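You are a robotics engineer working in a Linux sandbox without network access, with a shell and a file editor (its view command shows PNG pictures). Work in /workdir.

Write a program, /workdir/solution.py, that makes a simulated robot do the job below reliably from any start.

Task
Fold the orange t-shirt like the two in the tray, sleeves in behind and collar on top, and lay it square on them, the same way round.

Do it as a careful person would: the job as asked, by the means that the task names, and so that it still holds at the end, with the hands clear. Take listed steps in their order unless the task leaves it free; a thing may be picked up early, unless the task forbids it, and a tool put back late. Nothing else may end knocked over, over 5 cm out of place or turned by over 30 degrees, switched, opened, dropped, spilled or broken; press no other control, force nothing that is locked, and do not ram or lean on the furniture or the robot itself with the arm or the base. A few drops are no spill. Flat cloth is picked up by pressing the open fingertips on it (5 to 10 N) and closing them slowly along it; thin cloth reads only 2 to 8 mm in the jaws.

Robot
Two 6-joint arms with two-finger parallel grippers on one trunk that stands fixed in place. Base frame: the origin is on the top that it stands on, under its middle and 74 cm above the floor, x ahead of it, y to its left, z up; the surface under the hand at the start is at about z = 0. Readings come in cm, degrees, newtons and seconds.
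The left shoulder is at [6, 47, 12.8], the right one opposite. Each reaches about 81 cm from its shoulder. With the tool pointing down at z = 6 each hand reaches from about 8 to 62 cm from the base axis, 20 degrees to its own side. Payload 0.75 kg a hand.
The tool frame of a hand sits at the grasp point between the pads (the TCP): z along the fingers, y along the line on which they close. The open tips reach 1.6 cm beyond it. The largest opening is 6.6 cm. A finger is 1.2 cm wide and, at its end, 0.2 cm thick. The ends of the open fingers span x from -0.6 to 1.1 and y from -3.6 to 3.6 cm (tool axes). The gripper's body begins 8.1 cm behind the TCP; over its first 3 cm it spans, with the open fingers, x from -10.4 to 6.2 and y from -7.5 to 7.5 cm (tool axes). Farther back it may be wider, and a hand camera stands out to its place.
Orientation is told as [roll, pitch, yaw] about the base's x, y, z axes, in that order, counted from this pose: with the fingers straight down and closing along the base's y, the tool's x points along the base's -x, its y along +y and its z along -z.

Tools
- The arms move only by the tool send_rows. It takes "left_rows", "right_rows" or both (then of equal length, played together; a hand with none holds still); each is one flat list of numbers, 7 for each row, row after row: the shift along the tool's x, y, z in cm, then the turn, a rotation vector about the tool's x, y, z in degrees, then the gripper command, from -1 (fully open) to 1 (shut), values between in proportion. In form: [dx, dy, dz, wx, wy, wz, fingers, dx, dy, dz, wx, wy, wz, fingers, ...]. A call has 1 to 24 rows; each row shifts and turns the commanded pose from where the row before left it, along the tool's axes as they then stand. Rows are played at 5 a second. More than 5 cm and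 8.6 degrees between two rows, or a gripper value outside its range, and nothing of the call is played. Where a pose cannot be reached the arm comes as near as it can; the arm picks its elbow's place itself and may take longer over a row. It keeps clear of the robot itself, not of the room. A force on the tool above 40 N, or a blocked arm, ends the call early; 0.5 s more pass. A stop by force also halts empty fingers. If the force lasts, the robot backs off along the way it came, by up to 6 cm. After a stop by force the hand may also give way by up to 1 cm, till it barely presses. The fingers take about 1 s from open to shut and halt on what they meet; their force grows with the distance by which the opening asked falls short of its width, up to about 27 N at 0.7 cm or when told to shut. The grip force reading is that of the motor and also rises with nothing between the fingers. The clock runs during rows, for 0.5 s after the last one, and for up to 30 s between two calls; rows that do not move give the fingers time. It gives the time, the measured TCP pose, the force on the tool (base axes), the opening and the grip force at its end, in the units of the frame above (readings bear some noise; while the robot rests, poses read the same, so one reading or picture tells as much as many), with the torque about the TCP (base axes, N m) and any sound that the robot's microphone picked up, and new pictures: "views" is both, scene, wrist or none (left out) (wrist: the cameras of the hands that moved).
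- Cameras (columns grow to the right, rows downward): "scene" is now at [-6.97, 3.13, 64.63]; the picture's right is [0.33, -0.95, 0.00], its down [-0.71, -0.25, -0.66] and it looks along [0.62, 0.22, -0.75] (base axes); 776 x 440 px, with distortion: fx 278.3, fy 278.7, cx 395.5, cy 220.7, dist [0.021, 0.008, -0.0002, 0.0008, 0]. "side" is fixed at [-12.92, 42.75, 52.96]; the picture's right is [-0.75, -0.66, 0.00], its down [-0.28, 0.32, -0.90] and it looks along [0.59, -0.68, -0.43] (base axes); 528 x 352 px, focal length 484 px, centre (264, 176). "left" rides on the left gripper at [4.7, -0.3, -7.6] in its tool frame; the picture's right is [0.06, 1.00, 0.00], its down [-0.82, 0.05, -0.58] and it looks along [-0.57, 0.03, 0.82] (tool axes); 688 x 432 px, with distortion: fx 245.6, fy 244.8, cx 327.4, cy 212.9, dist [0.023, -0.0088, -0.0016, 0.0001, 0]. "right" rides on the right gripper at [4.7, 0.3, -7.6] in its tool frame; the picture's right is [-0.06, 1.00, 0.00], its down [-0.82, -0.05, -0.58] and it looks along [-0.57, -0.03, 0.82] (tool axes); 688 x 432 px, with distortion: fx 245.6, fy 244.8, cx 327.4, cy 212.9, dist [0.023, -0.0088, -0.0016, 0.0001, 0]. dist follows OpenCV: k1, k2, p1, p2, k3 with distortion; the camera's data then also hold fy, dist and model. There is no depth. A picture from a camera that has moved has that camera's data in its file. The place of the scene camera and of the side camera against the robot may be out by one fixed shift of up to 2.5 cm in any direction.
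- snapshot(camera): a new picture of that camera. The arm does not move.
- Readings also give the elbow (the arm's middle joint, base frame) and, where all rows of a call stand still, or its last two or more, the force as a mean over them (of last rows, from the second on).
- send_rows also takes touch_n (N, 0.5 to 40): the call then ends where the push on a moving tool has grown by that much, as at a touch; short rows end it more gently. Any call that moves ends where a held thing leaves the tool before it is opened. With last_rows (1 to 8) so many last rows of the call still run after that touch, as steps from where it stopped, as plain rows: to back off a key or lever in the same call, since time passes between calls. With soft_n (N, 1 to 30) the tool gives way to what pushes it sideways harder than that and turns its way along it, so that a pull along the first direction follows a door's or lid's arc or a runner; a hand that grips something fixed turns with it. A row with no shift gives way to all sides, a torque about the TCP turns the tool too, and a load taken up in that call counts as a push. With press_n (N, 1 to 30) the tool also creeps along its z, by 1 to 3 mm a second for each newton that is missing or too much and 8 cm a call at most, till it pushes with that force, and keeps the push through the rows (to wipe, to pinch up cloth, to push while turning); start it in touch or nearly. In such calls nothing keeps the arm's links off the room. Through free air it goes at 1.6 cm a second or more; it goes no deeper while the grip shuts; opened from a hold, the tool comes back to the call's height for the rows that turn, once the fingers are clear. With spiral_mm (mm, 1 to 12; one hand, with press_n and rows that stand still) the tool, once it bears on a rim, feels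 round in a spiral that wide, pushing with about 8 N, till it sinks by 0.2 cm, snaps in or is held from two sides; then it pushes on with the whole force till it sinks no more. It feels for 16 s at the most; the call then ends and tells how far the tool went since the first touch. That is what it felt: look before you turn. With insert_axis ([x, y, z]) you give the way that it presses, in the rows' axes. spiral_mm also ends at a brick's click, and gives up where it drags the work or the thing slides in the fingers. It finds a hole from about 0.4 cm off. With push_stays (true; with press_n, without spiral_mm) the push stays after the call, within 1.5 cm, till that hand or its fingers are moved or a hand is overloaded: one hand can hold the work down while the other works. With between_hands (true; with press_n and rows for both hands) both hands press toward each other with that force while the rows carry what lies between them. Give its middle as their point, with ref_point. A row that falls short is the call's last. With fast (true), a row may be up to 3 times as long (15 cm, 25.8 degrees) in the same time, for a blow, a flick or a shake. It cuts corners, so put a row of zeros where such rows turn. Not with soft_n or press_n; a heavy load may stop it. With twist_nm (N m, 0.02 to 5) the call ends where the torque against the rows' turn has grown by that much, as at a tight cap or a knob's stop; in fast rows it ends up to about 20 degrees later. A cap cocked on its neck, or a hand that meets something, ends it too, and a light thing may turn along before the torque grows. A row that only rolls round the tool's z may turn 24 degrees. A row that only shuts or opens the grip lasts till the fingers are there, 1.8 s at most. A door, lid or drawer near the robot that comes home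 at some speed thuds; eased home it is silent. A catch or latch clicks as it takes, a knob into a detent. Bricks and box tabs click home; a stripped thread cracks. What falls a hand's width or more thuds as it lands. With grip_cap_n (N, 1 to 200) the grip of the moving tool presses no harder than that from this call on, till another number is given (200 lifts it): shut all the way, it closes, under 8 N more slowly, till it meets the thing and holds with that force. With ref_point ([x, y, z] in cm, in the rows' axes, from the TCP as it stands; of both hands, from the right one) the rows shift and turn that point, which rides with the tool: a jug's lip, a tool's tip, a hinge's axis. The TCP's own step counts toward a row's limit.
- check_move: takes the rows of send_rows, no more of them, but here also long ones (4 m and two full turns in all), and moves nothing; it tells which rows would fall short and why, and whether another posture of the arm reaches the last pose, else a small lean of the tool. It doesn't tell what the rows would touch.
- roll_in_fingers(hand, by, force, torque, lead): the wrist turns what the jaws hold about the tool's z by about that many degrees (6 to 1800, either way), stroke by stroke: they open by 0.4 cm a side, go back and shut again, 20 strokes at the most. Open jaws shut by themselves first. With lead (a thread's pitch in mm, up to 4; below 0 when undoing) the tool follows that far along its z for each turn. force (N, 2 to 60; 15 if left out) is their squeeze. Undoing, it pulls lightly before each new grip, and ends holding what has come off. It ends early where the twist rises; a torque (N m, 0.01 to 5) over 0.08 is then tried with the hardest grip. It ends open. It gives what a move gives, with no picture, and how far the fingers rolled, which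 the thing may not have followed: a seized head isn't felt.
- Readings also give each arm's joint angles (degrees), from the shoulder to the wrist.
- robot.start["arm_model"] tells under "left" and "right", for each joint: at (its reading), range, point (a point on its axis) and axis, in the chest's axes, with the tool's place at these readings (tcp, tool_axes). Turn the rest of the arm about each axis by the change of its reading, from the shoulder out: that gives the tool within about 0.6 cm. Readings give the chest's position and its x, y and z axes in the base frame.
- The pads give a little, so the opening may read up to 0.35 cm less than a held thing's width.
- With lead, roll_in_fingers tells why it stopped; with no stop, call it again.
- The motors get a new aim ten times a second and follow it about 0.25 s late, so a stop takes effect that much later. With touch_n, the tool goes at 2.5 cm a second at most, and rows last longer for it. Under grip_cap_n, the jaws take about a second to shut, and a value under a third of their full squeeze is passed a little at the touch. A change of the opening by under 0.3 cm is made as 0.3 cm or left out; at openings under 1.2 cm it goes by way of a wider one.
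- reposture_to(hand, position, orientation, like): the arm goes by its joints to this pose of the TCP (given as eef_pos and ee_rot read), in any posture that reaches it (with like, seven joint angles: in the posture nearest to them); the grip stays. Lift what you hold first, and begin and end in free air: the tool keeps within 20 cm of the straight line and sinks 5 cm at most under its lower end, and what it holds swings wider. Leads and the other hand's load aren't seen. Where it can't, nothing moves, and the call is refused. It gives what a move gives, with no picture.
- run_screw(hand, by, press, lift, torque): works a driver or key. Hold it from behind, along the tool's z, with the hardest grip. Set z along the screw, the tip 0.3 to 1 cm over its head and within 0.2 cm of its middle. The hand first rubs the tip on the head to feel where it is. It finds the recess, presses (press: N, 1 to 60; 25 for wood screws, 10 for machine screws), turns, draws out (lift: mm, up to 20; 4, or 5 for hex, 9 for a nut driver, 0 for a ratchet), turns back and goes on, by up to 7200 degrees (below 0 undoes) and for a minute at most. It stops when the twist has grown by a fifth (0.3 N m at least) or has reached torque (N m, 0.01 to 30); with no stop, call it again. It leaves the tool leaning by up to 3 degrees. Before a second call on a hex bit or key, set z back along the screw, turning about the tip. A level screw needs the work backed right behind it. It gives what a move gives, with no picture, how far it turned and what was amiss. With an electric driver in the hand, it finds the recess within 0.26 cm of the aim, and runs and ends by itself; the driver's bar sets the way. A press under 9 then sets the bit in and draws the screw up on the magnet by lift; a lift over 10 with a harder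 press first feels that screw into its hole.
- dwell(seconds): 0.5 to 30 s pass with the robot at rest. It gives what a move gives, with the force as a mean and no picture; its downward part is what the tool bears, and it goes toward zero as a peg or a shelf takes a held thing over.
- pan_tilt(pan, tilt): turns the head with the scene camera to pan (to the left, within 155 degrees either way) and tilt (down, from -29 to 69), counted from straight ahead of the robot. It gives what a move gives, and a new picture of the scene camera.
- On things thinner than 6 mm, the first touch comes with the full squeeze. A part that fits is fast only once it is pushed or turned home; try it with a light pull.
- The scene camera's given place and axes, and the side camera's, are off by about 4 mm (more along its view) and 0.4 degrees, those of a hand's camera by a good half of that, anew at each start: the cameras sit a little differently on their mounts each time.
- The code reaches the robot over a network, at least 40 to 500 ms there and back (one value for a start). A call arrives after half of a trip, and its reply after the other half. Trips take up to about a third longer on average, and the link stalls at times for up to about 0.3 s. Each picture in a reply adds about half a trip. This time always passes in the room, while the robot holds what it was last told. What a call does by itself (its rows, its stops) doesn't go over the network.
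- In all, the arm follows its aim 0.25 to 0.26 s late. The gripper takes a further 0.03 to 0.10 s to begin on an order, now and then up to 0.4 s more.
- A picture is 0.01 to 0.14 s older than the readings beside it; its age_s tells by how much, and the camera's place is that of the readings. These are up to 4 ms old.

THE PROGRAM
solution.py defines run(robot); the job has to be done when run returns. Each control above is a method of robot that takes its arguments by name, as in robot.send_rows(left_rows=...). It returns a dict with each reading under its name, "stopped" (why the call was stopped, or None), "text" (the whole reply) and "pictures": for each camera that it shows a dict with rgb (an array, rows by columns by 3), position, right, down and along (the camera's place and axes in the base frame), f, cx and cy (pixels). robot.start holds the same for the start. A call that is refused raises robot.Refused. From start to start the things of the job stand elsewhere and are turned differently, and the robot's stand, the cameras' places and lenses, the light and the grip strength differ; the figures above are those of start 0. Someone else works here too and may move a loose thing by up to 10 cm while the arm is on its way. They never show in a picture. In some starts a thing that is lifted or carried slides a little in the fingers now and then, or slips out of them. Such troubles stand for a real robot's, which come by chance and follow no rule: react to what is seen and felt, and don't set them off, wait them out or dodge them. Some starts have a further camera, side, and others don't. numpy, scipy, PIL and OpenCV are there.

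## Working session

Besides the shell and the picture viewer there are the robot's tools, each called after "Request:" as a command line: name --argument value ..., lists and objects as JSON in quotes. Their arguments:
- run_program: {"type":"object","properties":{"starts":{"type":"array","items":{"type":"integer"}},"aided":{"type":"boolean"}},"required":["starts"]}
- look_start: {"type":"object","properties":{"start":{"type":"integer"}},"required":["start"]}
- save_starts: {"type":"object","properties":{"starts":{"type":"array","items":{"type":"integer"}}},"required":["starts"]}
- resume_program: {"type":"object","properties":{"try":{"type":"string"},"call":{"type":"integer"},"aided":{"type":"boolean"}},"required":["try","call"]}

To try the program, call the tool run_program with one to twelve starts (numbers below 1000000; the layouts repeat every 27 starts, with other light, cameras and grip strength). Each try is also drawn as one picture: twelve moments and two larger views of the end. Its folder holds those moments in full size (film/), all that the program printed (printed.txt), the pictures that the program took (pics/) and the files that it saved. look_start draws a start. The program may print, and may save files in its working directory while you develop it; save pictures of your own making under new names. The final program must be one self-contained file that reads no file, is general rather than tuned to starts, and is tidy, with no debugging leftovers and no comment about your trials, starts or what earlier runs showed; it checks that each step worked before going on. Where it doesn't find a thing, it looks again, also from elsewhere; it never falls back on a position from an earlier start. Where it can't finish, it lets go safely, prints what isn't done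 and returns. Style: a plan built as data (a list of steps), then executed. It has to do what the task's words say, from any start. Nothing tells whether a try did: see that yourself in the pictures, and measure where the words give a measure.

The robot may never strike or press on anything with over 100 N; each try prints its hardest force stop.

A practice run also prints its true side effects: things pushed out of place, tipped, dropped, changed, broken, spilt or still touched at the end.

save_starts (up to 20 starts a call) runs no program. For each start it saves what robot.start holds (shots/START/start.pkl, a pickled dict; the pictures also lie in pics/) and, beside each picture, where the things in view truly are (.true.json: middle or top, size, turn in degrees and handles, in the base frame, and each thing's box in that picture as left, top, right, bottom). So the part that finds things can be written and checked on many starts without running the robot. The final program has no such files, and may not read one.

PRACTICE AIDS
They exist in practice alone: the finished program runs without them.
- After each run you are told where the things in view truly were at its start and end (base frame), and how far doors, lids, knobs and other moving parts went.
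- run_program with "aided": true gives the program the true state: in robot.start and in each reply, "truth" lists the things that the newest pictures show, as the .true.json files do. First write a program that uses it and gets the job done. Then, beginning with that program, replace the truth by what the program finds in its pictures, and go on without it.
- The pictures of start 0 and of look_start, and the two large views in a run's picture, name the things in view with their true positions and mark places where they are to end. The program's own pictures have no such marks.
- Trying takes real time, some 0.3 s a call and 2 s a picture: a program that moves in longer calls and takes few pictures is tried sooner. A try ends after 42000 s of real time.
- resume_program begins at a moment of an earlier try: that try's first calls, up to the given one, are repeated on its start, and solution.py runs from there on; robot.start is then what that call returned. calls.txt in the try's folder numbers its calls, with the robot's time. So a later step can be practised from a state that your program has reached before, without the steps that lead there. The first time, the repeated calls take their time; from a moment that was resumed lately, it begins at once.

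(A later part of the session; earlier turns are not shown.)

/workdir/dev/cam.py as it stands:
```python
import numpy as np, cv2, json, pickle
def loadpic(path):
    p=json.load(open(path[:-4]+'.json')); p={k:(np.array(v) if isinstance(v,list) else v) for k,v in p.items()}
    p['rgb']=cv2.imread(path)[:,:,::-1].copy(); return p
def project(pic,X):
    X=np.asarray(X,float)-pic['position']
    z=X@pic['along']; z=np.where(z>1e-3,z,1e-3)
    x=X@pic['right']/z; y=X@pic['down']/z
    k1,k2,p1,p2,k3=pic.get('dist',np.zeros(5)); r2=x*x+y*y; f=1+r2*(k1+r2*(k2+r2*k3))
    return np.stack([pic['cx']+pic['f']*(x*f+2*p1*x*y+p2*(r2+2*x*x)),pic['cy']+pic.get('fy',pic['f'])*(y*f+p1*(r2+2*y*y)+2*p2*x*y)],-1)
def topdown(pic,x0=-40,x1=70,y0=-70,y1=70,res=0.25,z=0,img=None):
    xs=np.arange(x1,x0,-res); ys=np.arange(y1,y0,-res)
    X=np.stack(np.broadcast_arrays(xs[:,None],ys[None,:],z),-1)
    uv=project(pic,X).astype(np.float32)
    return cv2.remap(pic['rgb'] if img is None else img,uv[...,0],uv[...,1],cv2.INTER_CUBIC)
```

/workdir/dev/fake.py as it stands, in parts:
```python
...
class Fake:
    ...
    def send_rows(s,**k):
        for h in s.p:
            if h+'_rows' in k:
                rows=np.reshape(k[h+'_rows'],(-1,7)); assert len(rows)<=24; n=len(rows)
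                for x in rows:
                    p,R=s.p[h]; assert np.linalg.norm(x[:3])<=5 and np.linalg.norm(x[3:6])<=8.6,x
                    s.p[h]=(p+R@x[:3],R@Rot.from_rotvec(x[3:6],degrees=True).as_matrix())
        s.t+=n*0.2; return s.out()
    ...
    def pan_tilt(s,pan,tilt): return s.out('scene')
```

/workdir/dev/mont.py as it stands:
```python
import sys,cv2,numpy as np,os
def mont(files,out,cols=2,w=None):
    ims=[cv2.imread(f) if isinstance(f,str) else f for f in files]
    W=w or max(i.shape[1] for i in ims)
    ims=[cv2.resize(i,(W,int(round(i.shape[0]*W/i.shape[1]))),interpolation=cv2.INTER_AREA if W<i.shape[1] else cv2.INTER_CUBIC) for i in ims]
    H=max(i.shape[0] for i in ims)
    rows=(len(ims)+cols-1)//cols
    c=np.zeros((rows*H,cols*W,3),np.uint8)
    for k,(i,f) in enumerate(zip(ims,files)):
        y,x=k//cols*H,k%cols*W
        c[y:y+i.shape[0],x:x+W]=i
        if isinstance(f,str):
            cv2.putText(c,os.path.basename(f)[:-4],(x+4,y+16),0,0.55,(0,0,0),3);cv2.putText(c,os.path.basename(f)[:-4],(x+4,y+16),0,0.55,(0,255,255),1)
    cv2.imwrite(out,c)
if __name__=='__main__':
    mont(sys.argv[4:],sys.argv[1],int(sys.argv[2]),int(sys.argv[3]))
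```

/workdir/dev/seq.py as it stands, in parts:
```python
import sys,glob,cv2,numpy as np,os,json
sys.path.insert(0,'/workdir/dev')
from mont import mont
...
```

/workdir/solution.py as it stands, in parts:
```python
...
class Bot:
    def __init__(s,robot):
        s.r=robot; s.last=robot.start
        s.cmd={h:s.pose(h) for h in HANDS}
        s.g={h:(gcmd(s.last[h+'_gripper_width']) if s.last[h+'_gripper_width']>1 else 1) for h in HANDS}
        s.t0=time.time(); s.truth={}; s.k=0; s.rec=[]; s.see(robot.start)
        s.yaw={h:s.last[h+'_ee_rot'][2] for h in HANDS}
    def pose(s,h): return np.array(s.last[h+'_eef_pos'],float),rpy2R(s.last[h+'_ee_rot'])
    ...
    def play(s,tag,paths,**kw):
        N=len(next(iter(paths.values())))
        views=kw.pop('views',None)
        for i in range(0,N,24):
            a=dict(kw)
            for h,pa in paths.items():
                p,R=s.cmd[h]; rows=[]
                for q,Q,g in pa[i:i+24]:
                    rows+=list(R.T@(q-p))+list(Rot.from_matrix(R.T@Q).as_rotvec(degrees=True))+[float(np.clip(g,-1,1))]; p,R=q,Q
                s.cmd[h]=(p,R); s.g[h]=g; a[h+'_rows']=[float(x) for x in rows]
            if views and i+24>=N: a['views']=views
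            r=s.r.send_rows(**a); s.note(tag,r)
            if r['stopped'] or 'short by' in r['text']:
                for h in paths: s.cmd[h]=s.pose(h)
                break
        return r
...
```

View /workdir/tmp/m.png

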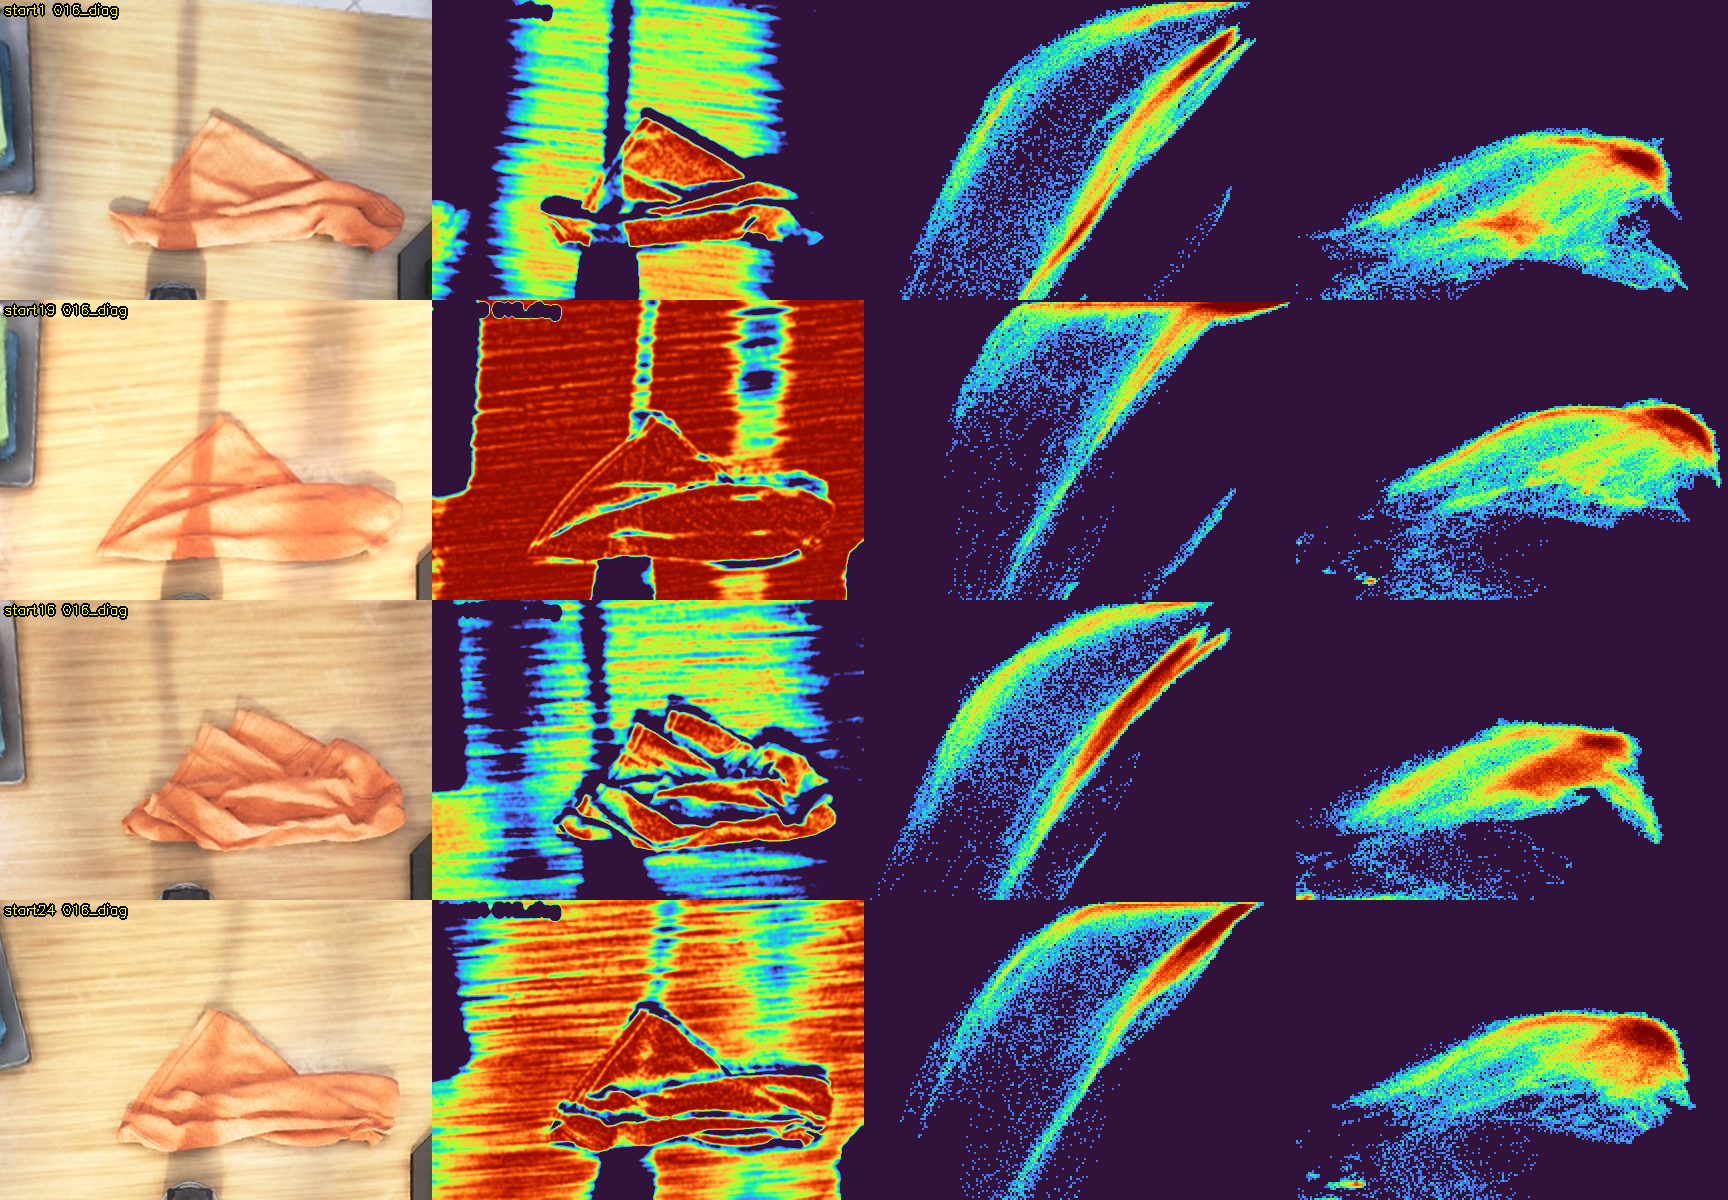

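```bash
mkdir -p /workdir/src; cd /workdir; cat > src/a_base.py <<'E'
"""Fold the orange t-shirt and lay it on the folded shirts in the tray.

Lengths are in cm and angles in degrees, in the robot's base frame. A shirt's own
frame has its origin between the collar's peaks, v down toward the hem and u across.
"""
from collections import namedtuple

import cv2
import numpy as np
from scipy import ndimage
from scipy.optimize import least_squares, minimize
from scipy.spatial.transform import Rotation


class Setback(Exception):
    """A step did not work out; the state has to be looked at anew."""


# ---------------------------------------------------------------- plane geometry

def way(angle):
    """The unit vector(s) with this heading."""
    return np.stack([np.cos(np.radians(angle)), np.sin(np.radians(angle))], -1)


def heading(vector):
    vector = np.asarray(vector)
    return np.degrees(np.arctan2(vector[..., 1], vector[..., 0]))


def wrap(angle, about=0):
    return (angle - about + 180) % 360 - 180 + about


def norm(vector):
    return np.sqrt(dot(vector, vector))


def dot(a, b):
    return np.einsum("...i,...i", a, b)


def unit(vector):
    return vector / np.maximum(norm(vector), 1e-9)[..., None]


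def at(frame, ahead, aside=0.0):
    """The point so far ahead and to the left in the frame(s) (x, y, heading)."""
    frame = np.asarray(frame, float)
    return (frame[..., :2] + np.asarray(ahead)[..., None] * way(frame[..., 2])
            + np.asarray(aside)[..., None] * way(frame[..., 2] + 90))


def placed(frame, points):
    """All of these local points, for each of the frames."""
    points = np.asarray(points, float)
    return at(np.asarray(frame, float)[..., None, :], points[:, 0], points[:, 1])


def local(frame, points):
    offset = np.asarray(points) - frame[..., :2]
    return np.stack([dot(offset, way(frame[..., 2])), dot(offset, way(frame[..., 2] + 90))], -1)


def grid(*axes):
    """Every combination of the values on these axes, one to a row."""
    return np.stack(np.meshgrid(*axes, indexing="ij"), -1).reshape(-1, len(axes)).astype(float)


def border(polygon, spacing):
    """Points along a counter-clockwise polygon, and the outward normals there."""
    polygon = np.asarray(polygon, float)
    points, normals = [], []
    for a, b in zip(polygon, np.roll(polygon, -1, 0)):
        count = int(np.ceil(norm(b - a) / spacing))
        points += list(np.linspace(a, b, count, endpoint=False))
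        normals += [way(heading(b - a) - 90)] * count
    return np.array(points), np.array(normals)


def box(back, front, half_width):
    return [(back, -half_width), (front, -half_width), (front, half_width), (back, half_width)]


E
cat > src/b_view.py <<'E'
# ---------------------------------------------------------------- pictures

CELL = 0.25
MAP_ORIGIN = np.array([-25.0, -72.0])
MAP = np.stack(np.meshgrid(np.arange(400), np.arange(576), indexing="ij"), -1) * CELL + MAP_ORIGIN


def project(picture, points, shift):
    """Where points show in a picture whose camera truly is `shift` from its given place."""
    rays = np.asarray(points, float) - picture["position"] - shift
    depth = np.maximum(rays @ np.asarray(picture["along"]), 1e-3)
    x, y = rays @ np.asarray(picture["right"]) / depth, rays @ np.asarray(picture["down"]) / depth
    k1, k2, p1, p2, k3 = picture.get("dist", np.zeros(5))
    r2 = x * x + y * y
    radial = 1 + r2 * (k1 + r2 * (k2 + r2 * k3))
    column = x * radial + 2 * p1 * x * y + p2 * (r2 + 2 * x * x)
    row = y * radial + p1 * (r2 + 2 * y * y) + 2 * p2 * x * y
    return np.stack([picture["cx"] + picture["f"] * column,
                     picture["cy"] + picture.get("fy", picture["f"]) * row], -1)


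def from_above(picture, shift, height):
    """The picture redrawn on the map, true to scale for what lies at this height."""
    pixels = project(picture, np.dstack([MAP, np.full(MAP.shape[:2], height)]), shift).astype(np.float32)
    return cv2.remap(np.asarray(picture["rgb"], np.float32), pixels[..., 0], pixels[..., 1], cv2.INTER_LINEAR)


def sample(field, points):
    cells = np.moveaxis((np.asarray(points) - MAP_ORIGIN) / CELL, -1, 0)
    values = ndimage.map_coordinates(np.asarray(field, np.float32), cells.reshape(2, -1), order=1)
    return values.reshape(cells.shape[1:])


def blur(field, sigma):
    return cv2.GaussianBlur(np.asarray(field, np.float32), (0, 0), sigma / CELL)


def morph(mask, operation, radius):
    size = 2 * int(round(radius / CELL)) + 1
    disc = cv2.getStructuringElement(cv2.MORPH_ELLIPSE, (size, size))
    return cv2.morphologyEx(mask.astype(np.uint8), operation, disc) > 0


def depth_in(mask):
    """How far each cell lies inside the mask; below zero outside of it."""
    inside, outside = (cv2.distanceTransform(m.astype(np.uint8), cv2.DIST_L2, 5) for m in (mask, ~mask))
    return (np.minimum(inside, 999) - np.minimum(outside, 999)) * CELL


def area(mask):
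    return mask.sum() * CELL ** 2


def largest(mask, within=True):
    """The connected part of the mask that has most cells within the other mask."""
    labels, count = ndimage.label(mask)
    sizes = np.bincount(labels[mask & within], minlength=count + 1)
    return mask & (labels == sizes.argmax())


def hull(mask):
    filled = np.zeros(mask.shape, np.uint8)
    if mask.any():
        cv2.fillConvexPoly(filled, cv2.convexHull(cv2.findNonZero(mask.astype(np.uint8))), 1)
    return filled > 0


def wood_and_orange(image):
    """Masks of the wooden top and of orange cloth.

    Strong light pales the cloth to the colour of the wood, but for a given level of
    green it stays the redder of the two, so the wood's red is learnt level by level.
    """
    red, green, blue = np.moveaxis(blur(image, 0.2), -1, 0)
    warm = (red > 45) & (red - blue > 0.13 * red) & (green > blue) & (green < 1.04 * red)
    vivid = warm & (red - green > 0.36 * red)
    wood = warm & ~morph(vivid, cv2.MORPH_DILATE, 1.5)
    bins = (green[wood] // 4).astype(int)
    levels = np.flatnonzero(np.bincount(bins, minlength=1) > 60)
    levels = levels[levels > 22]
    reds = [np.percentile(red[wood][bins == level], 45) for level in levels]
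    wood_red = np.interp(green, np.r_[0, levels * 4 + 2, 256], np.r_[0, reds, 256])
    margin = np.maximum(np.minimum(0.27 * wood_red, 0.4 * (255 - wood_red)), 3)
    orange = (red > 45) & (red > 1.25 * blue) & (green > 0.85 * blue) & (red > wood_red + margin)
    orange = morph(orange, cv2.MORPH_OPEN, 0.3)
    orange = ndimage.binary_propagation(orange & vivid, mask=orange)
    orange |= morph(orange, cv2.MORPH_CLOSE, 1.5) & (red > 249) & (wood_red > 249)
    return warm & ~orange, orange


def fit_outline(field, polygon, guesses, reach=0.6):
    """The frame in which the polygon best borders a region of high values, and how well it does."""
    points, normals = border(polygon, 0.8)

    def contrast(frames, distance):
        inner, outer = (sample(field, placed(frames, points + side * distance * normals)) for side in (-1, 1))
        return (inner - outer).mean(-1)

    guess = guesses[np.argmax(contrast(guesses, reach) + contrast(guesses, 2 * reach))]
    simplex = guess + np.vstack([np.zeros(3), np.diag([0.5, 0.5, 2.0])])
    best = minimize(lambda frame: -contrast(frame, reach), guess, method="Nelder-Mead",
                    options={"initial_simplex": simplex, "xatol": 0.03, "fatol": 1e-3})
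    return best.x, -best.fun


E
cat > dev/vt.py <<'E'
import sys,glob,json,pickle,os,time
sys.path.insert(0,'/workdir/dev')
from cam import loadpic
from mont import mont
for f in sorted(glob.glob('/workdir/src/[a-y]_*.py')): exec(compile(open(f).read(),f,'exec'))
Z3=np.zeros(3)
class Canvas:
    def __init__(s,img,x0=2,x1=60,y0=-40,y1=30,ppc=6,title=''):
        s.x1,s.y1,s.ppc=x1,y1,ppc
        X,Y=np.meshgrid(np.arange(x1,x0,-1/ppc),np.arange(y1,y0,-1/ppc),indexing='ij'); s.P=np.stack([X,Y],-1)
        s.im=np.ascontiguousarray(np.stack([sample(img[...,k],s.P) for k in (2,1,0)],-1).clip(0,255).astype(np.uint8)); s.n=0; s.text(title)
    def px(s,p): p=np.asarray(p); return np.stack([(s.y1-p[...,1])*s.ppc,(s.x1-p[...,0])*s.ppc],-1).round().astype(np.int32)
    def mask(s,m,c=(255,0,0)):
        cs,_=cv2.findContours((sample(m,s.P)>0.5).astype(np.uint8),cv2.RETR_LIST,cv2.CHAIN_APPROX_NONE); cv2.drawContours(s.im,cs,-1,c,1); return s
    def poly(s,p,c=(0,0,0)): cv2.polylines(s.im,[s.px(p)],True,c,1,cv2.LINE_AA); return s
    def dots(s,p,c=(0,0,0),r=3):
        for q in np.reshape(p,(-1,2)): cv2.circle(s.im,tuple(map(int,s.px(q))),r,c,-1)
        return s
    def text(s,t):
        s.n+=1; cv2.putText(s.im,t,(3,13*s.n),0,0.42,(0,0,0),3); cv2.putText(s.im,t,(3,13*s.n),0,0.42,(0,255,255),1); return s
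def name(f): return os.path.basename(os.path.dirname(f)).replace('_start','/')+' '+os.path.basename(f)[1:-10]
E
cat > tmp/a.py <<'E'
exec(open('dev/vt.py').read())
fs=sorted(glob.glob('runs/011_*/v*_flat_scene.png')+glob.glob('runs/011_*/v*_mid_scene.png'))+['runs/010_start1/v016_diag_scene.png','runs/010_start19/v016_diag_scene.png','runs/011_start19/v016_diag_scene.png','runs/011_start24/v016_diag_scene.png','runs/015_start19/v009_half_scene.png']
ims=[]
for f in fs:
    t=time.time(); im=from_above(loadpic(f),Z3,0.5); w,o=wood_and_orange(im); t=time.time()-t
    ims.append(Canvas(im,title=name(f),ppc=5.4).mask(o).im)
print(t); mont(ims,'tmp/m.png',5)
E
python3 tmp/a.py
```

```text
0.049996137619018555
```

View /workdir/tmp/m.png

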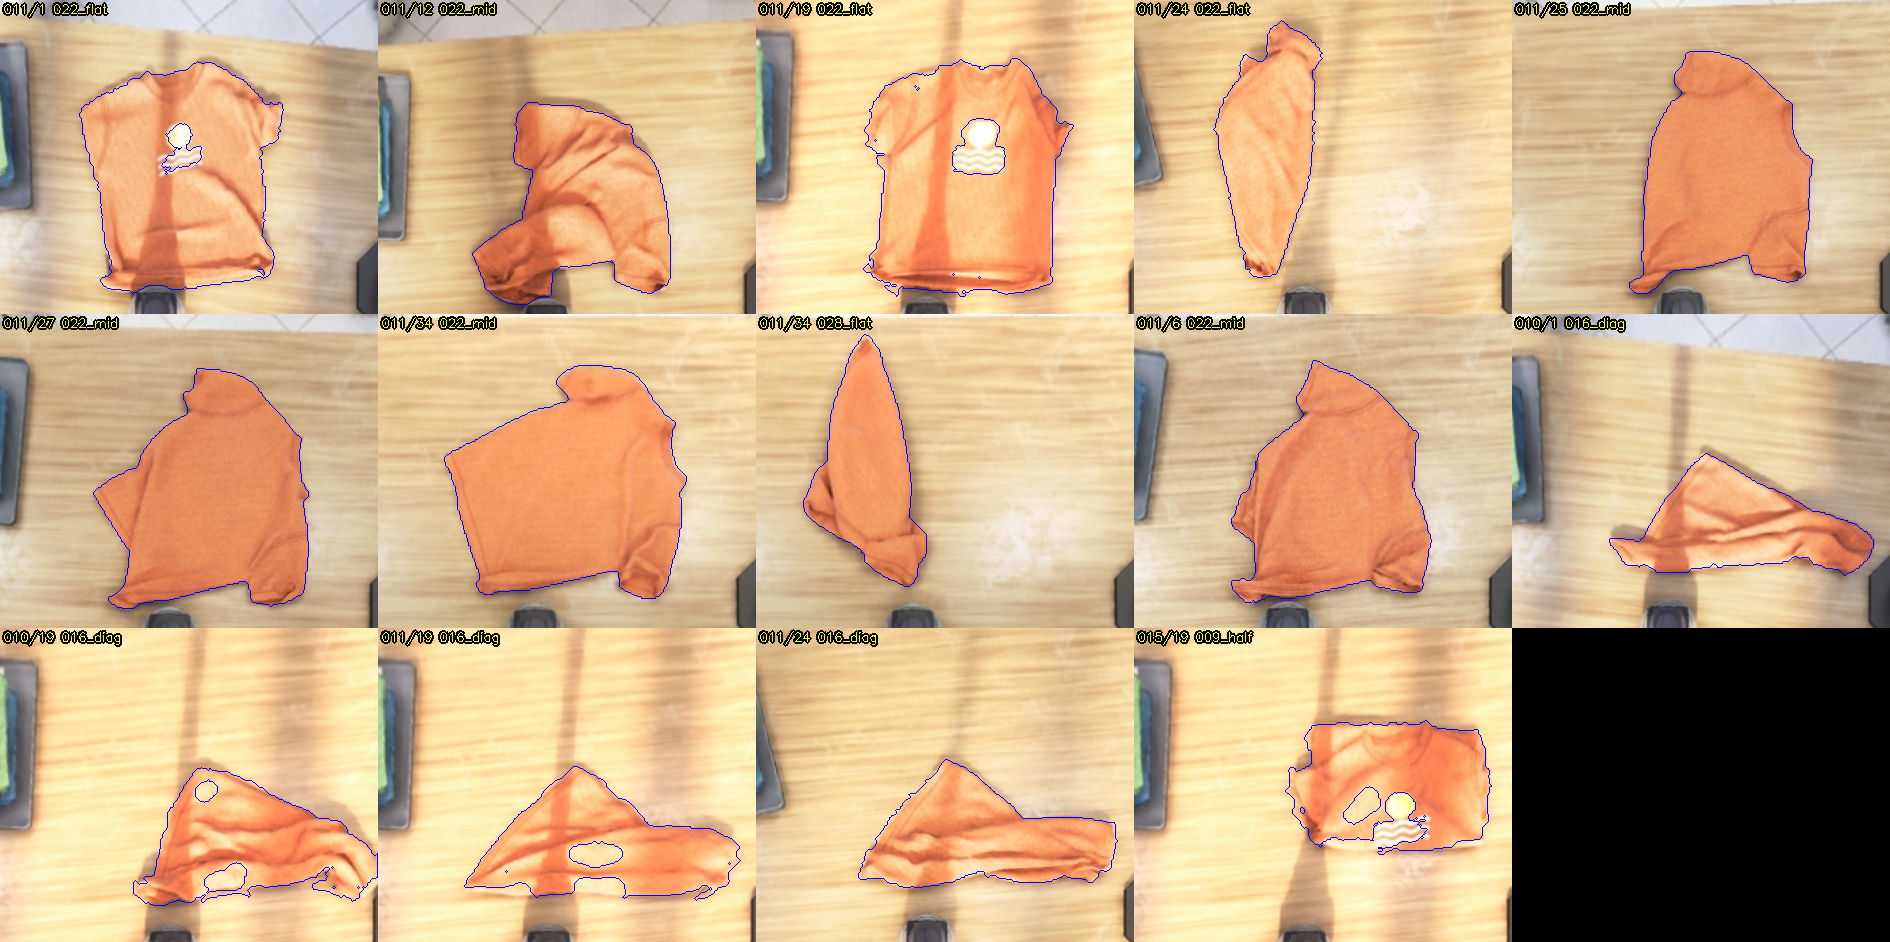

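```bash
cd /workdir; cat > src/c_arms.py <<'E'
# ---------------------------------------------------------------- arms
# A hand's key is (x, y, z, yaw, lean, tilt, give in yaw, in lean, in tilt): where its
# fingertips are, how it should stand, and how readily each angle yields to the arm's limits.
# The jaws close across the yaw; lean points the fingers along the yaw, tilt to its left.

HANDS = ("left", "right")
SHOULDERS = np.array([[6, 47, 12.8], [6, -47, 12.8]])
UPPER_ARM, FOREARM, WRIST_TO_TIP, TCP_TO_TIP, WIDEST = 30.6, 30.0, 21.6, 1.6, 6.6
HAND_BALLS = np.array([[0, 0, -2.5, 2.0], [0, 0, -6.5, 2.8], [0, 5.3, -10, 2.8], [0, -5.3, -10, 2.8],
                       [-8.7, 0, -13, 3.6], [2.5, 0, -11, 4.0], [0, 0, -16, 4.2], [0, 0, -21.6, 4.5]])
FREE, STEADY, LEVEL = (90, 35, 35), (15, 25, 20), (8, 20, 1.5)
PARKED = np.array([[26, 39, 33, -40, 0, 0, *FREE], [26, -39, 33, 40, 0, 0, *FREE]], float)


def key(xy, z, yaw, lean=0, tilt=0, give=STEADY):
    xy = np.asarray(xy, float)
    return np.stack(np.broadcast_arrays(xy[..., 0], xy[..., 1], z, yaw, lean, tilt, *give), -1)


def alone(hand, hand_key):
    """Keys of both hands, the other one parked."""
    keys = np.stack([hand_key, hand_key], -2)
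    keys[..., 1 - hand, :] = PARKED[1 - hand]
    return keys


def abreast(frame, ahead, z, span, lean=10, tilt=0, give=STEADY):
    """Keys of both hands on either side of the frame's axis; tilt points the fingers ahead."""
    yaw = np.asarray(frame)[..., 2]
    return np.stack([key(at(frame, ahead, side * np.asarray(span) / 2), z, yaw - side * 90, lean, side * tilt, give)
                     for side in (1, -1)], -2)


def tool_axes(angles):
    cy, cl, ct = np.moveaxis(np.cos(np.radians(angles)), -1, 0)
    sy, sl, st = np.moveaxis(np.sin(np.radians(angles)), -1, 0)
    columns = ((-cl, sl * st, -sl * ct), (0 * cl, ct, st), (sl, cl * st, -cl * ct))
    return [np.stack([cy * a - sy * b, sy * a + cy * b, c], -1) for a, b, c in columns]


def strain(tips, angles):
    """By how much each hand oversteps each of its limits (about cm; below zero where it does not)."""
    x, y, z = tool_axes(angles)
    wrist = tips - WRIST_TO_TIP * z - SHOULDERS
    stretch, radius, bearing = norm(wrist), norm(wrist[..., :2]), heading(wrist)
    cosine = (UPPER_ARM ** 2 + stretch ** 2 - FOREARM ** 2) / (2 * UPPER_ARM * stretch)
    rise = np.arctan2(wrist[..., 2], radius) + np.arccos(np.clip(cosine, -1, 0.97))
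    elbow = UPPER_ARM * np.concatenate([np.cos(rise)[..., None] * way(bearing), np.sin(rise)[..., None]], -1)
    forearm = unit(wrist - elbow)
    bend = np.degrees(np.arccos(np.clip(dot(forearm, z), -1, 1)))
    roll = wrap(np.degrees(np.arctan2(-dot(forearm, y), -dot(forearm, x))), angles[..., 0] - bearing)
    hinge = dot(np.cross(forearm, z)[..., :2], way(bearing + 90))

    balls = tips[..., None, :] + HAND_BALLS[:, :3] @ np.stack([x, y, z], -2)
    arm = (wrist + SHOULDERS)[..., None, :] - np.array([[7.0], [14.0]]) * forearm[..., None, :]
    balls, radii = np.concatenate([balls, arm], -2), np.r_[HAND_BALLS[:, 3], 4.5, 4.5]
    post = np.interp(balls[..., 2], (12, 22, 54, 62), (5, 3.5, 3.5, 8))
    left, right = balls[..., 0, :, :], balls[..., 1, :, :]
    apart = dot(left, left)[..., :, None] + dot(right, right)[..., None, :] - 2 * left @ np.swapaxes(right, -1, -2)
    meeting = (radii[:, None] + radii - np.sqrt(np.abs(apart))).max((-1, -2))
    return np.stack([stretch - 58, 15 - radius, (13 - np.degrees(rise)) / 3,
                     (bend - 119) / 3, (16 - bend) / 3, -20 * (hinge + 0.2), (np.abs(roll) - 162) / 3,
                     (radii + post - norm(balls[..., :2])).max(-1),
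                     (radii + np.minimum(tips[..., 2:], 6) - balls[..., 2])[..., 2:].max(-1),
                     np.stack([meeting, meeting], -1)], -1)


def postures(keys, rounds=9):
    """The feasible angles nearest to those of the keys, their cost, and the strain that is left."""
    tips, wanted, give = keys[..., :3], keys[..., 3:6], keys[..., 6:]

    def residuals(angles):
        both = np.concatenate([(angles - wanted) / give, 4 * np.maximum(strain(tips, angles), 0)], -1)
        return both.reshape(*both.shape[:-2], -1)

    angles = wanted.copy()
    now = residuals(angles)
    trust = np.full(now.shape[:-1], 25.0)
    for _ in range(rounds):
        slopes = np.stack([(residuals(angles + nudge) - now) * 20 for nudge in np.eye(6).reshape(6, 2, 3) / 20], -2)
        step = -np.linalg.solve(slopes @ np.swapaxes(slopes, -1, -2), slopes @ now[..., None])[..., 0]
        length = np.minimum(norm(step), trust)
        trial = angles + (unit(step) * length[..., None]).reshape(angles.shape)
        then = residuals(trial)
        better = dot(then, then) < dot(now, now)
        angles[better], now[better] = trial[better], then[better]
        trust = np.where(better, np.minimum(1.5 * trust, 25), 0.35 * length)
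    return angles, dot(now, now), strain(tips, angles).max((-1, -2))


def effort(*path, between=1):
    """How awkward each of several paths is for the arms; infinite where it cannot be followed."""
    path = np.broadcast_arrays(*path)
    shares = np.arange(between + 1) / (between + 1)
    keys = [a + (b - a) * share for a, b in zip(path, path[1:]) for share in shares] + [path[-1]]
    _, cost, left_over = postures(np.stack(keys))
    return np.where(left_over.max(0) < 0.7, cost.sum(0) / (between + 1), np.inf)


def cheapest(options, bias, cost, batch=120):
    """The option with the least bias + cost, trying those of low bias first; and that sum."""
    order = np.argsort(bias)[:np.isfinite(bias).sum()]
    best, least = None, np.inf
    for start in range(0, min(len(order), 8 * batch), batch):
        some = order[start:start + batch]
        if bias[some[0]] > least or (best is not None and start >= 2 * batch):
            break
        total = bias[some] + cost(options[some])
        if total.min() < least:
            best, least = options[some[total.argmin()]], total.min()
    return best, least


class Arms:
    """Moves both hands along keys and keeps track of what they were last told."""

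    def __init__(self, robot):
        self.robot = robot
        self.reading = robot.start
        self.opening = self.read("gripper_width")
        self.keys = PARKED.copy()
        self.angles = self.keys[:, 3:6].copy()
        self.adopt_reading()

    def read(self, name):
        return np.array([self.reading[f"{hand}_{name}"] for hand in HANDS], float)

    def rotations(self):
        return Rotation.from_euler("xyz", self.read("ee_rot"), degrees=True).as_matrix() * (-1, 1, -1)

    def tips(self):
        return self.read("eef_pos") + TCP_TO_TIP * self.rotations()[..., 2]

    def holding(self):
        return (self.opening == 0) & (self.read("gripper_width") > 0.05)

    def adopt_reading(self):
        yaw, tilt, lean = Rotation.from_matrix(self.rotations() * (-1, 1, -1)).as_euler("ZXY", degrees=True).T
        self.angles = np.stack([wrap(yaw, self.angles[:, 0]), -lean, tilt], -1)
        self.keys = np.hstack([self.tips(), self.angles, [STEADY, STEADY]])
        self.trim = np.zeros((2, 3))

    def lag(self):
        """What has to be added to the keys for the soft arms to arrive at them."""
        return np.clip(self.trim + self.keys[:, :3] - self.tips(), -2.5, 2.5)

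    def move(self, *path, opening=None, trim=0.0, pace=4.6, pause=0, view=False):
        """Follows the keys, at so many cm a row, with the jaws set to the opening."""
        if opening is not None:
            self.opening = np.broadcast_to(opening, 2).astype(float)
        trim = np.broadcast_to(trim, (2, 3))
        poses = [np.hstack([self.keys[:, :3] + self.trim, self.angles])]
        for goal in path or [self.keys]:
            poses += self.leg(poses[-1], goal, trim, pace)
            self.keys, self.trim, self.angles = goal.copy(), trim.copy(), poses[-1][:, 3:]
        places, rotations = self.tool_poses(np.array(poses + poses[-1:] * pause))
        shifts = np.einsum("nhij,nhi->nhj", rotations[:-1], np.diff(places, axis=0))
        grips = np.broadcast_to(1 - 2 * self.opening / WIDEST, shifts.shape[:2]).clip(-1, 1)
        rows = np.dstack([shifts, self.turns(rotations), grips])
        parts = np.array_split(rows, -(-len(rows) // 24))
        for part in parts:
            orders = {f"{hand}_rows": part[:, i].ravel().tolist() for i, hand in enumerate(HANDS)}
            if view and part is parts[-1]:
                orders["views"] = "scene"
            self.reading = self.robot.send_rows(**orders)
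            if self.reading["stopped"] or "short by" in self.reading["text"]:
                self.adopt_reading()
                raise Setback(self.reading["stopped"] or "a hand fell short of its place")

    def leg(self, pose, goal, trim, pace):
        """Poses from this one to the goal, each within one row's limits of the one before."""
        change = goal - self.keys
        if not change[:, 3:].any() and norm(change[:, :3]).max() < 1.5:
            fine = np.array([pose, np.hstack([goal[:, :3] + trim, pose[:, 3:]])])
        else:
            count = int(max(norm(change[:, :3]).max() / 3, np.abs(change[:, 3:6]).max() / 8)) + 2
            keys = np.linspace(self.keys, goal, count)
            angles = postures(keys, rounds=14)[0]
            angles[0] = pose[:, 3:]
            angles[1:-1] = (angles[:-2] + 2 * angles[1:-1] + angles[2:]) / 4
            fine = np.dstack([keys[..., :3] + np.linspace(self.trim, trim, count), angles])
        fine = ndimage.zoom(fine, (6 - 5 / len(fine), 1, 1), order=1, mode="nearest")
        places, rotations = self.tool_poses(fine)
        rows = np.maximum(norm(np.diff(places, axis=0)) / pace, norm(self.turns(rotations)) / 8.2).max(-1)
        done = np.r_[0, np.cumsum(rows + 1e-6)]
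        marks = np.linspace(0, done[-1], int(np.ceil(done[-1])) + 1)[1:]
        values = [np.interp(marks, done, value) for value in fine.reshape(len(fine), -1).T]
        return list(np.transpose(values).reshape(-1, 2, 6))

    @staticmethod
    def tool_poses(poses):
        rotations = np.stack(tool_axes(poses[..., 3:]), -1)
        return poses[..., :3] - TCP_TO_TIP * rotations[..., 2], rotations

    @staticmethod
    def turns(rotations):
        steps = np.swapaxes(rotations[:-1], -1, -2) @ rotations[1:]
        return Rotation.from_matrix(steps.reshape(-1, 3, 3)).as_rotvec(degrees=True).reshape(-1, 2, 3)


E
cat > dev/spy.py <<'E'
# ---- development only: records every call
import os, time, pickle, json
INRUN=os.path.basename(os.path.dirname(os.getcwd()))=='runs'
START=int(os.getcwd().split('start')[-1]) if INRUN else 0
_LOG=open('log.txt','w') if INRUN else None
_print=print
def log(*a): _print(*[np.round(x,1).tolist() if isinstance(x,(np.ndarray,np.floating)) else x for x in a],file=_LOG,flush=True)
print=log
class Spy:
    def __init__(s,r): s.r=r; s.start=r.start; s.Refused=r.Refused; s.k=0; s.rec=[]; s.truth={}; s.cpu=time.process_time(); s.see(r.start)
    def see(s,r):
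        for t in r.get('truth') or []: s.truth[t['name']]=t
    def __getattr__(s,n):
        def call(**k):
            import inspect
            tag='.'.join([f.function for f in inspect.stack(0)[1:5] if f.function not in('move','run','<lambda>','execute','_run')][:2][::-1])
            cpu=time.process_time()-s.cpu
            r=getattr(s.r,n)(**k); s.k+=1; s.see(r)
            line=f"{s.k} {tag} t={r.get('time_s')}"+(f" cpu={cpu:.1f}" if cpu>0.5 else '')
            for h in HANDS:
                if h+'_eef_pos' in r and n=='send_rows':
                    R=Rotation.from_euler('xyz',r[h+'_ee_rot'],degrees=True).as_matrix(); t=np.array(r[h+'_eef_pos'])-1.6*R[:,2]
                    if norm(t-PARKED[HANDS.index(h),:3])>3: line+=f" |{h[0]} {t[0]:.1f},{t[1]:.1f},{t[2]:.1f} F{r[h+'_wrist_force'][2]:.0f} w{r[h+'_gripper_width']}"
            if r.get('stopped') or 'short by' in r['text']: line+=' !! '+str(r.get('stopped'))+' '+' '.join(l for l in r['text'].split('\n') if 'short by' in l)
            log(line)
            for c,p in (r.get('pictures') or {}).items():
                f=f"v{s.k:03d}_{tag}_{c}"; cv2.imwrite(f+'.png',p['rgb'][:,:,::-1]); json.dump({k:(v.tolist() if hasattr(v,'tolist') else v) for k,v in p.items() if k!='rgb'},open(f+'.json','w'))
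            s.rec.append((s.k,tag,{k:v for k,v in r.items() if k!='pictures'}))
            if INRUN and r.get('pictures'): pickle.dump(s.rec,open('rec.pkl','wb'))
            s.cpu=time.process_time()
            return r
        return call
E
cat > dev/c1.py <<'E'
def run(robot):
    robot=Spy(robot); arms=Arms(robot)
    arms.move(PARKED,opening=0)
    robot.pan_tilt(pan=0,tilt=60)
    for x,y,z in ((34,5,14),(20,8,14),(22,24,14),(36,20,14),(10,14,14)):
        arms.move(abreast((x,0,0),0,z,2*y,lean=45),view=True)
    arms.move(PARKED,view=True)
E
cat > tmp/a.py <<'E'
exec(open('dev/vt.py').read())
rec=pickle.load(open('runs/017_start19/rec.pkl','rb'))
class R: pass
for k,t,r in rec[::3]:
    if 'left_eef_pos' not in r: continue
    R.start=r; a=Arms(R); s=strain(a.tips(),a.angles)
    print(np.abs(np.stack(tool_axes(a.angles),-1)-a.rotations()).max().round(6),a.read('joint angles')[:,4:].tolist(),np.round(s[:,3]*3+119,1),np.round(s[:,6]*3+162,1),s[0,-1].round(1))
fr=grid(np.arange(10,55,4),np.arange(-32,33,4),[0,45,90])
t=time.time(); e=effort(abreast(fr,0,0,15.5,lean=20,give=LEVEL)); print(time.time()-t,len(fr))
np.set_printoptions(linewidth=200,precision=0,suppress=True)
for i in range(3): print(np.minimum(e.reshape(12,17,3)[::-1,::-1,i],99).astype(int))
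E
python3 tmp/a.py; cat src/a_base.py src/b_view.py src/c_arms.py dev/spy.py dev/c1.py > solution.py; cd tmp; python3 -c "
import sys; sys.path[:0]=['/workdir','/workdir/dev']
import solution,fake
solution.run(fake.Fake(0,lambda s:0))"; rm -f v0*
```

```text
0.0 [[-12.2, 70.2, 67.6], [-29.5, 55.9, 98.7]] [70.1 56. ] [67.7 98.7] -0.3
0.0 [[22.9, 105.1, 123.2], [6.2, 55.7, -14.6]] [105.2  55.5] [123.2  14.6] -14.4
0.0 [[23.8, 80.0, 104.1], [25.1, 31.4, -42.1]] [80.1 31.3] [104.1  42.1] -14.9
0.0 [[-30.8, 28.0, 172.4], [-36.9, 47.5, 10.0]] [28.1 47.4] [172.6  10.2] -6.9
0.09177207946777344 612
[[99 99 99  9  2  1  0  0  0  0  0  1  2  9 99 99 99]
 [99 99 99  2  1  0  0  0  0  0  0  0  1  2 99 99 99]
 [99 99  3  1  0  0  0  0  0  0  0  0  0  1  3 99 99]
 [99  5  1  0  0  0  0  0  0  0  0  0  0  0  1  5 99]
 [99  1  0  0  0  0  0  0  0  0  0  0  0  0  0  1 99]
 [ 5  1  0  0  0  0  0  0  0  0  0  0  0  0  0  1  5]
 [ 1  0  0  0  0  0  0  0  0  0  0  0  0  0  0  0  1]
 [ 1  0  0  0  0  0  0  0  0  0  0  0  0  0  0  0  1]
 [ 0  0  0  0  0  0  0  0  0  0  0  0  0  0  0  0  0]
 [ 1  0  0  0  0  0  0  0  0  0  0  0  0  0  0  0  1]
 [ 4  5  0  0  0  0  0  0  0  0  0  0  0  0  0  5  4]
 [15  3  0  0  0 99  0  0  0  0  0 99  0  0  0  7 15]]
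[[99 99 99 99 99 44 30 22 16 99 99 19  1  1 99 99 99]
 [99 99 99 99 41 26 18 15 10 99 99  1  0  0  2 99 99]
 [99 99 99 43 24 16 99  7  4  2  0  0  0  0  1 99 99]
 [99 99 99 24 14  9  5  3  0  0  0  0  0  0  0  3 99]
 [99 99 28 15  8  5  2  0  0  0  0  0  0  0  0  1 99]
 [99 99 17  9  4  2  0  0  0  0  0  0  0  0  0  1  9]
 [99 22 10  5  2  0  0  0  0  0  0  0  0  0  0  1  4]
 [99 14  6  2  0  0  0  0  0  0  0  0  0  0  0  0  3]
 [26  9  3  1  0  0  0  0  0  0  0  0  0  0  0  1  4]
 [17  6  2  0  0  0  0  0  0  0  0  0  0  0  1  4  8]
 [99  4  1  0  0  0  0  0  1  1  1  1  0  3  9 12 17]
 [11  3  0  0  0  0  0  0  0 99 99  2 99 99 26 27 99]]
[[99 99 99 99 99 99 99 99 14  7  5  7 14 99 99 99 99]
 [99 99 99 99 99 99 99 13 13  5  3  4  9 23 99 99 99]
 [99 99 99 99 99 99 99 10  5  4  1  2  6 15 99 99 99]
 [99 99 99 99 99 24 99  5  3  2  1  1  4 11 29 99 99]
 [99 99 99 99 99 99  7  4  2  1  0  1  4  9 22 99 99]
 [99 99 99 99 20 10  5  2  1  0  0  0  3  8 19 99 99]
 [99 99 99 99 99 99  5  1  0  0  0  0  3 99 18 42 99]
 [99 99 99 26 99 99  2  1  0  0  0  0  5 14 99 99 99]
 [99 99 99 20 99  5  3  1  0  0  0  0 10 22 99 99 99]
 [99 99 99 17 99 99  6  2  1  1  0  2 21 99 99 99 99]
 [99 99 35 15  8 99 99 99  3 99 99  4 99 99 99 99 99]
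 [99 99 32 19  9  3  2 99 99 99 99 99  7 14 99 99 99]]
1 <module> t=2.2
2 <module> t=3.0
3 <module> t=5.6 |l 34.0,5.0,14.0 F1 w6.6 |r 34.0,-5.0,14.0 F0 w6.6
4 <module> t=7.2 |l 20.0,8.0,14.0 F1 w6.6 |r 20.0,-8.0,14.0 F0 w6.6
5 <module> t=8.8 |l 22.0,24.0,14.0 F1 w6.6 |r 22.0,-24.0,14.0 F0 w6.6
6 <module> t=10.4 |l 36.0,20.0,14.0 F1 w6.6 |r 36.0,-20.0,14.0 F0 w6.6
7 <module> t=12.4 |l 10.0,14.0,14.0 F1 w6.6 |r 10.0,-14.0,14.0 F0 w6.6
8 <module> t=15.0
```

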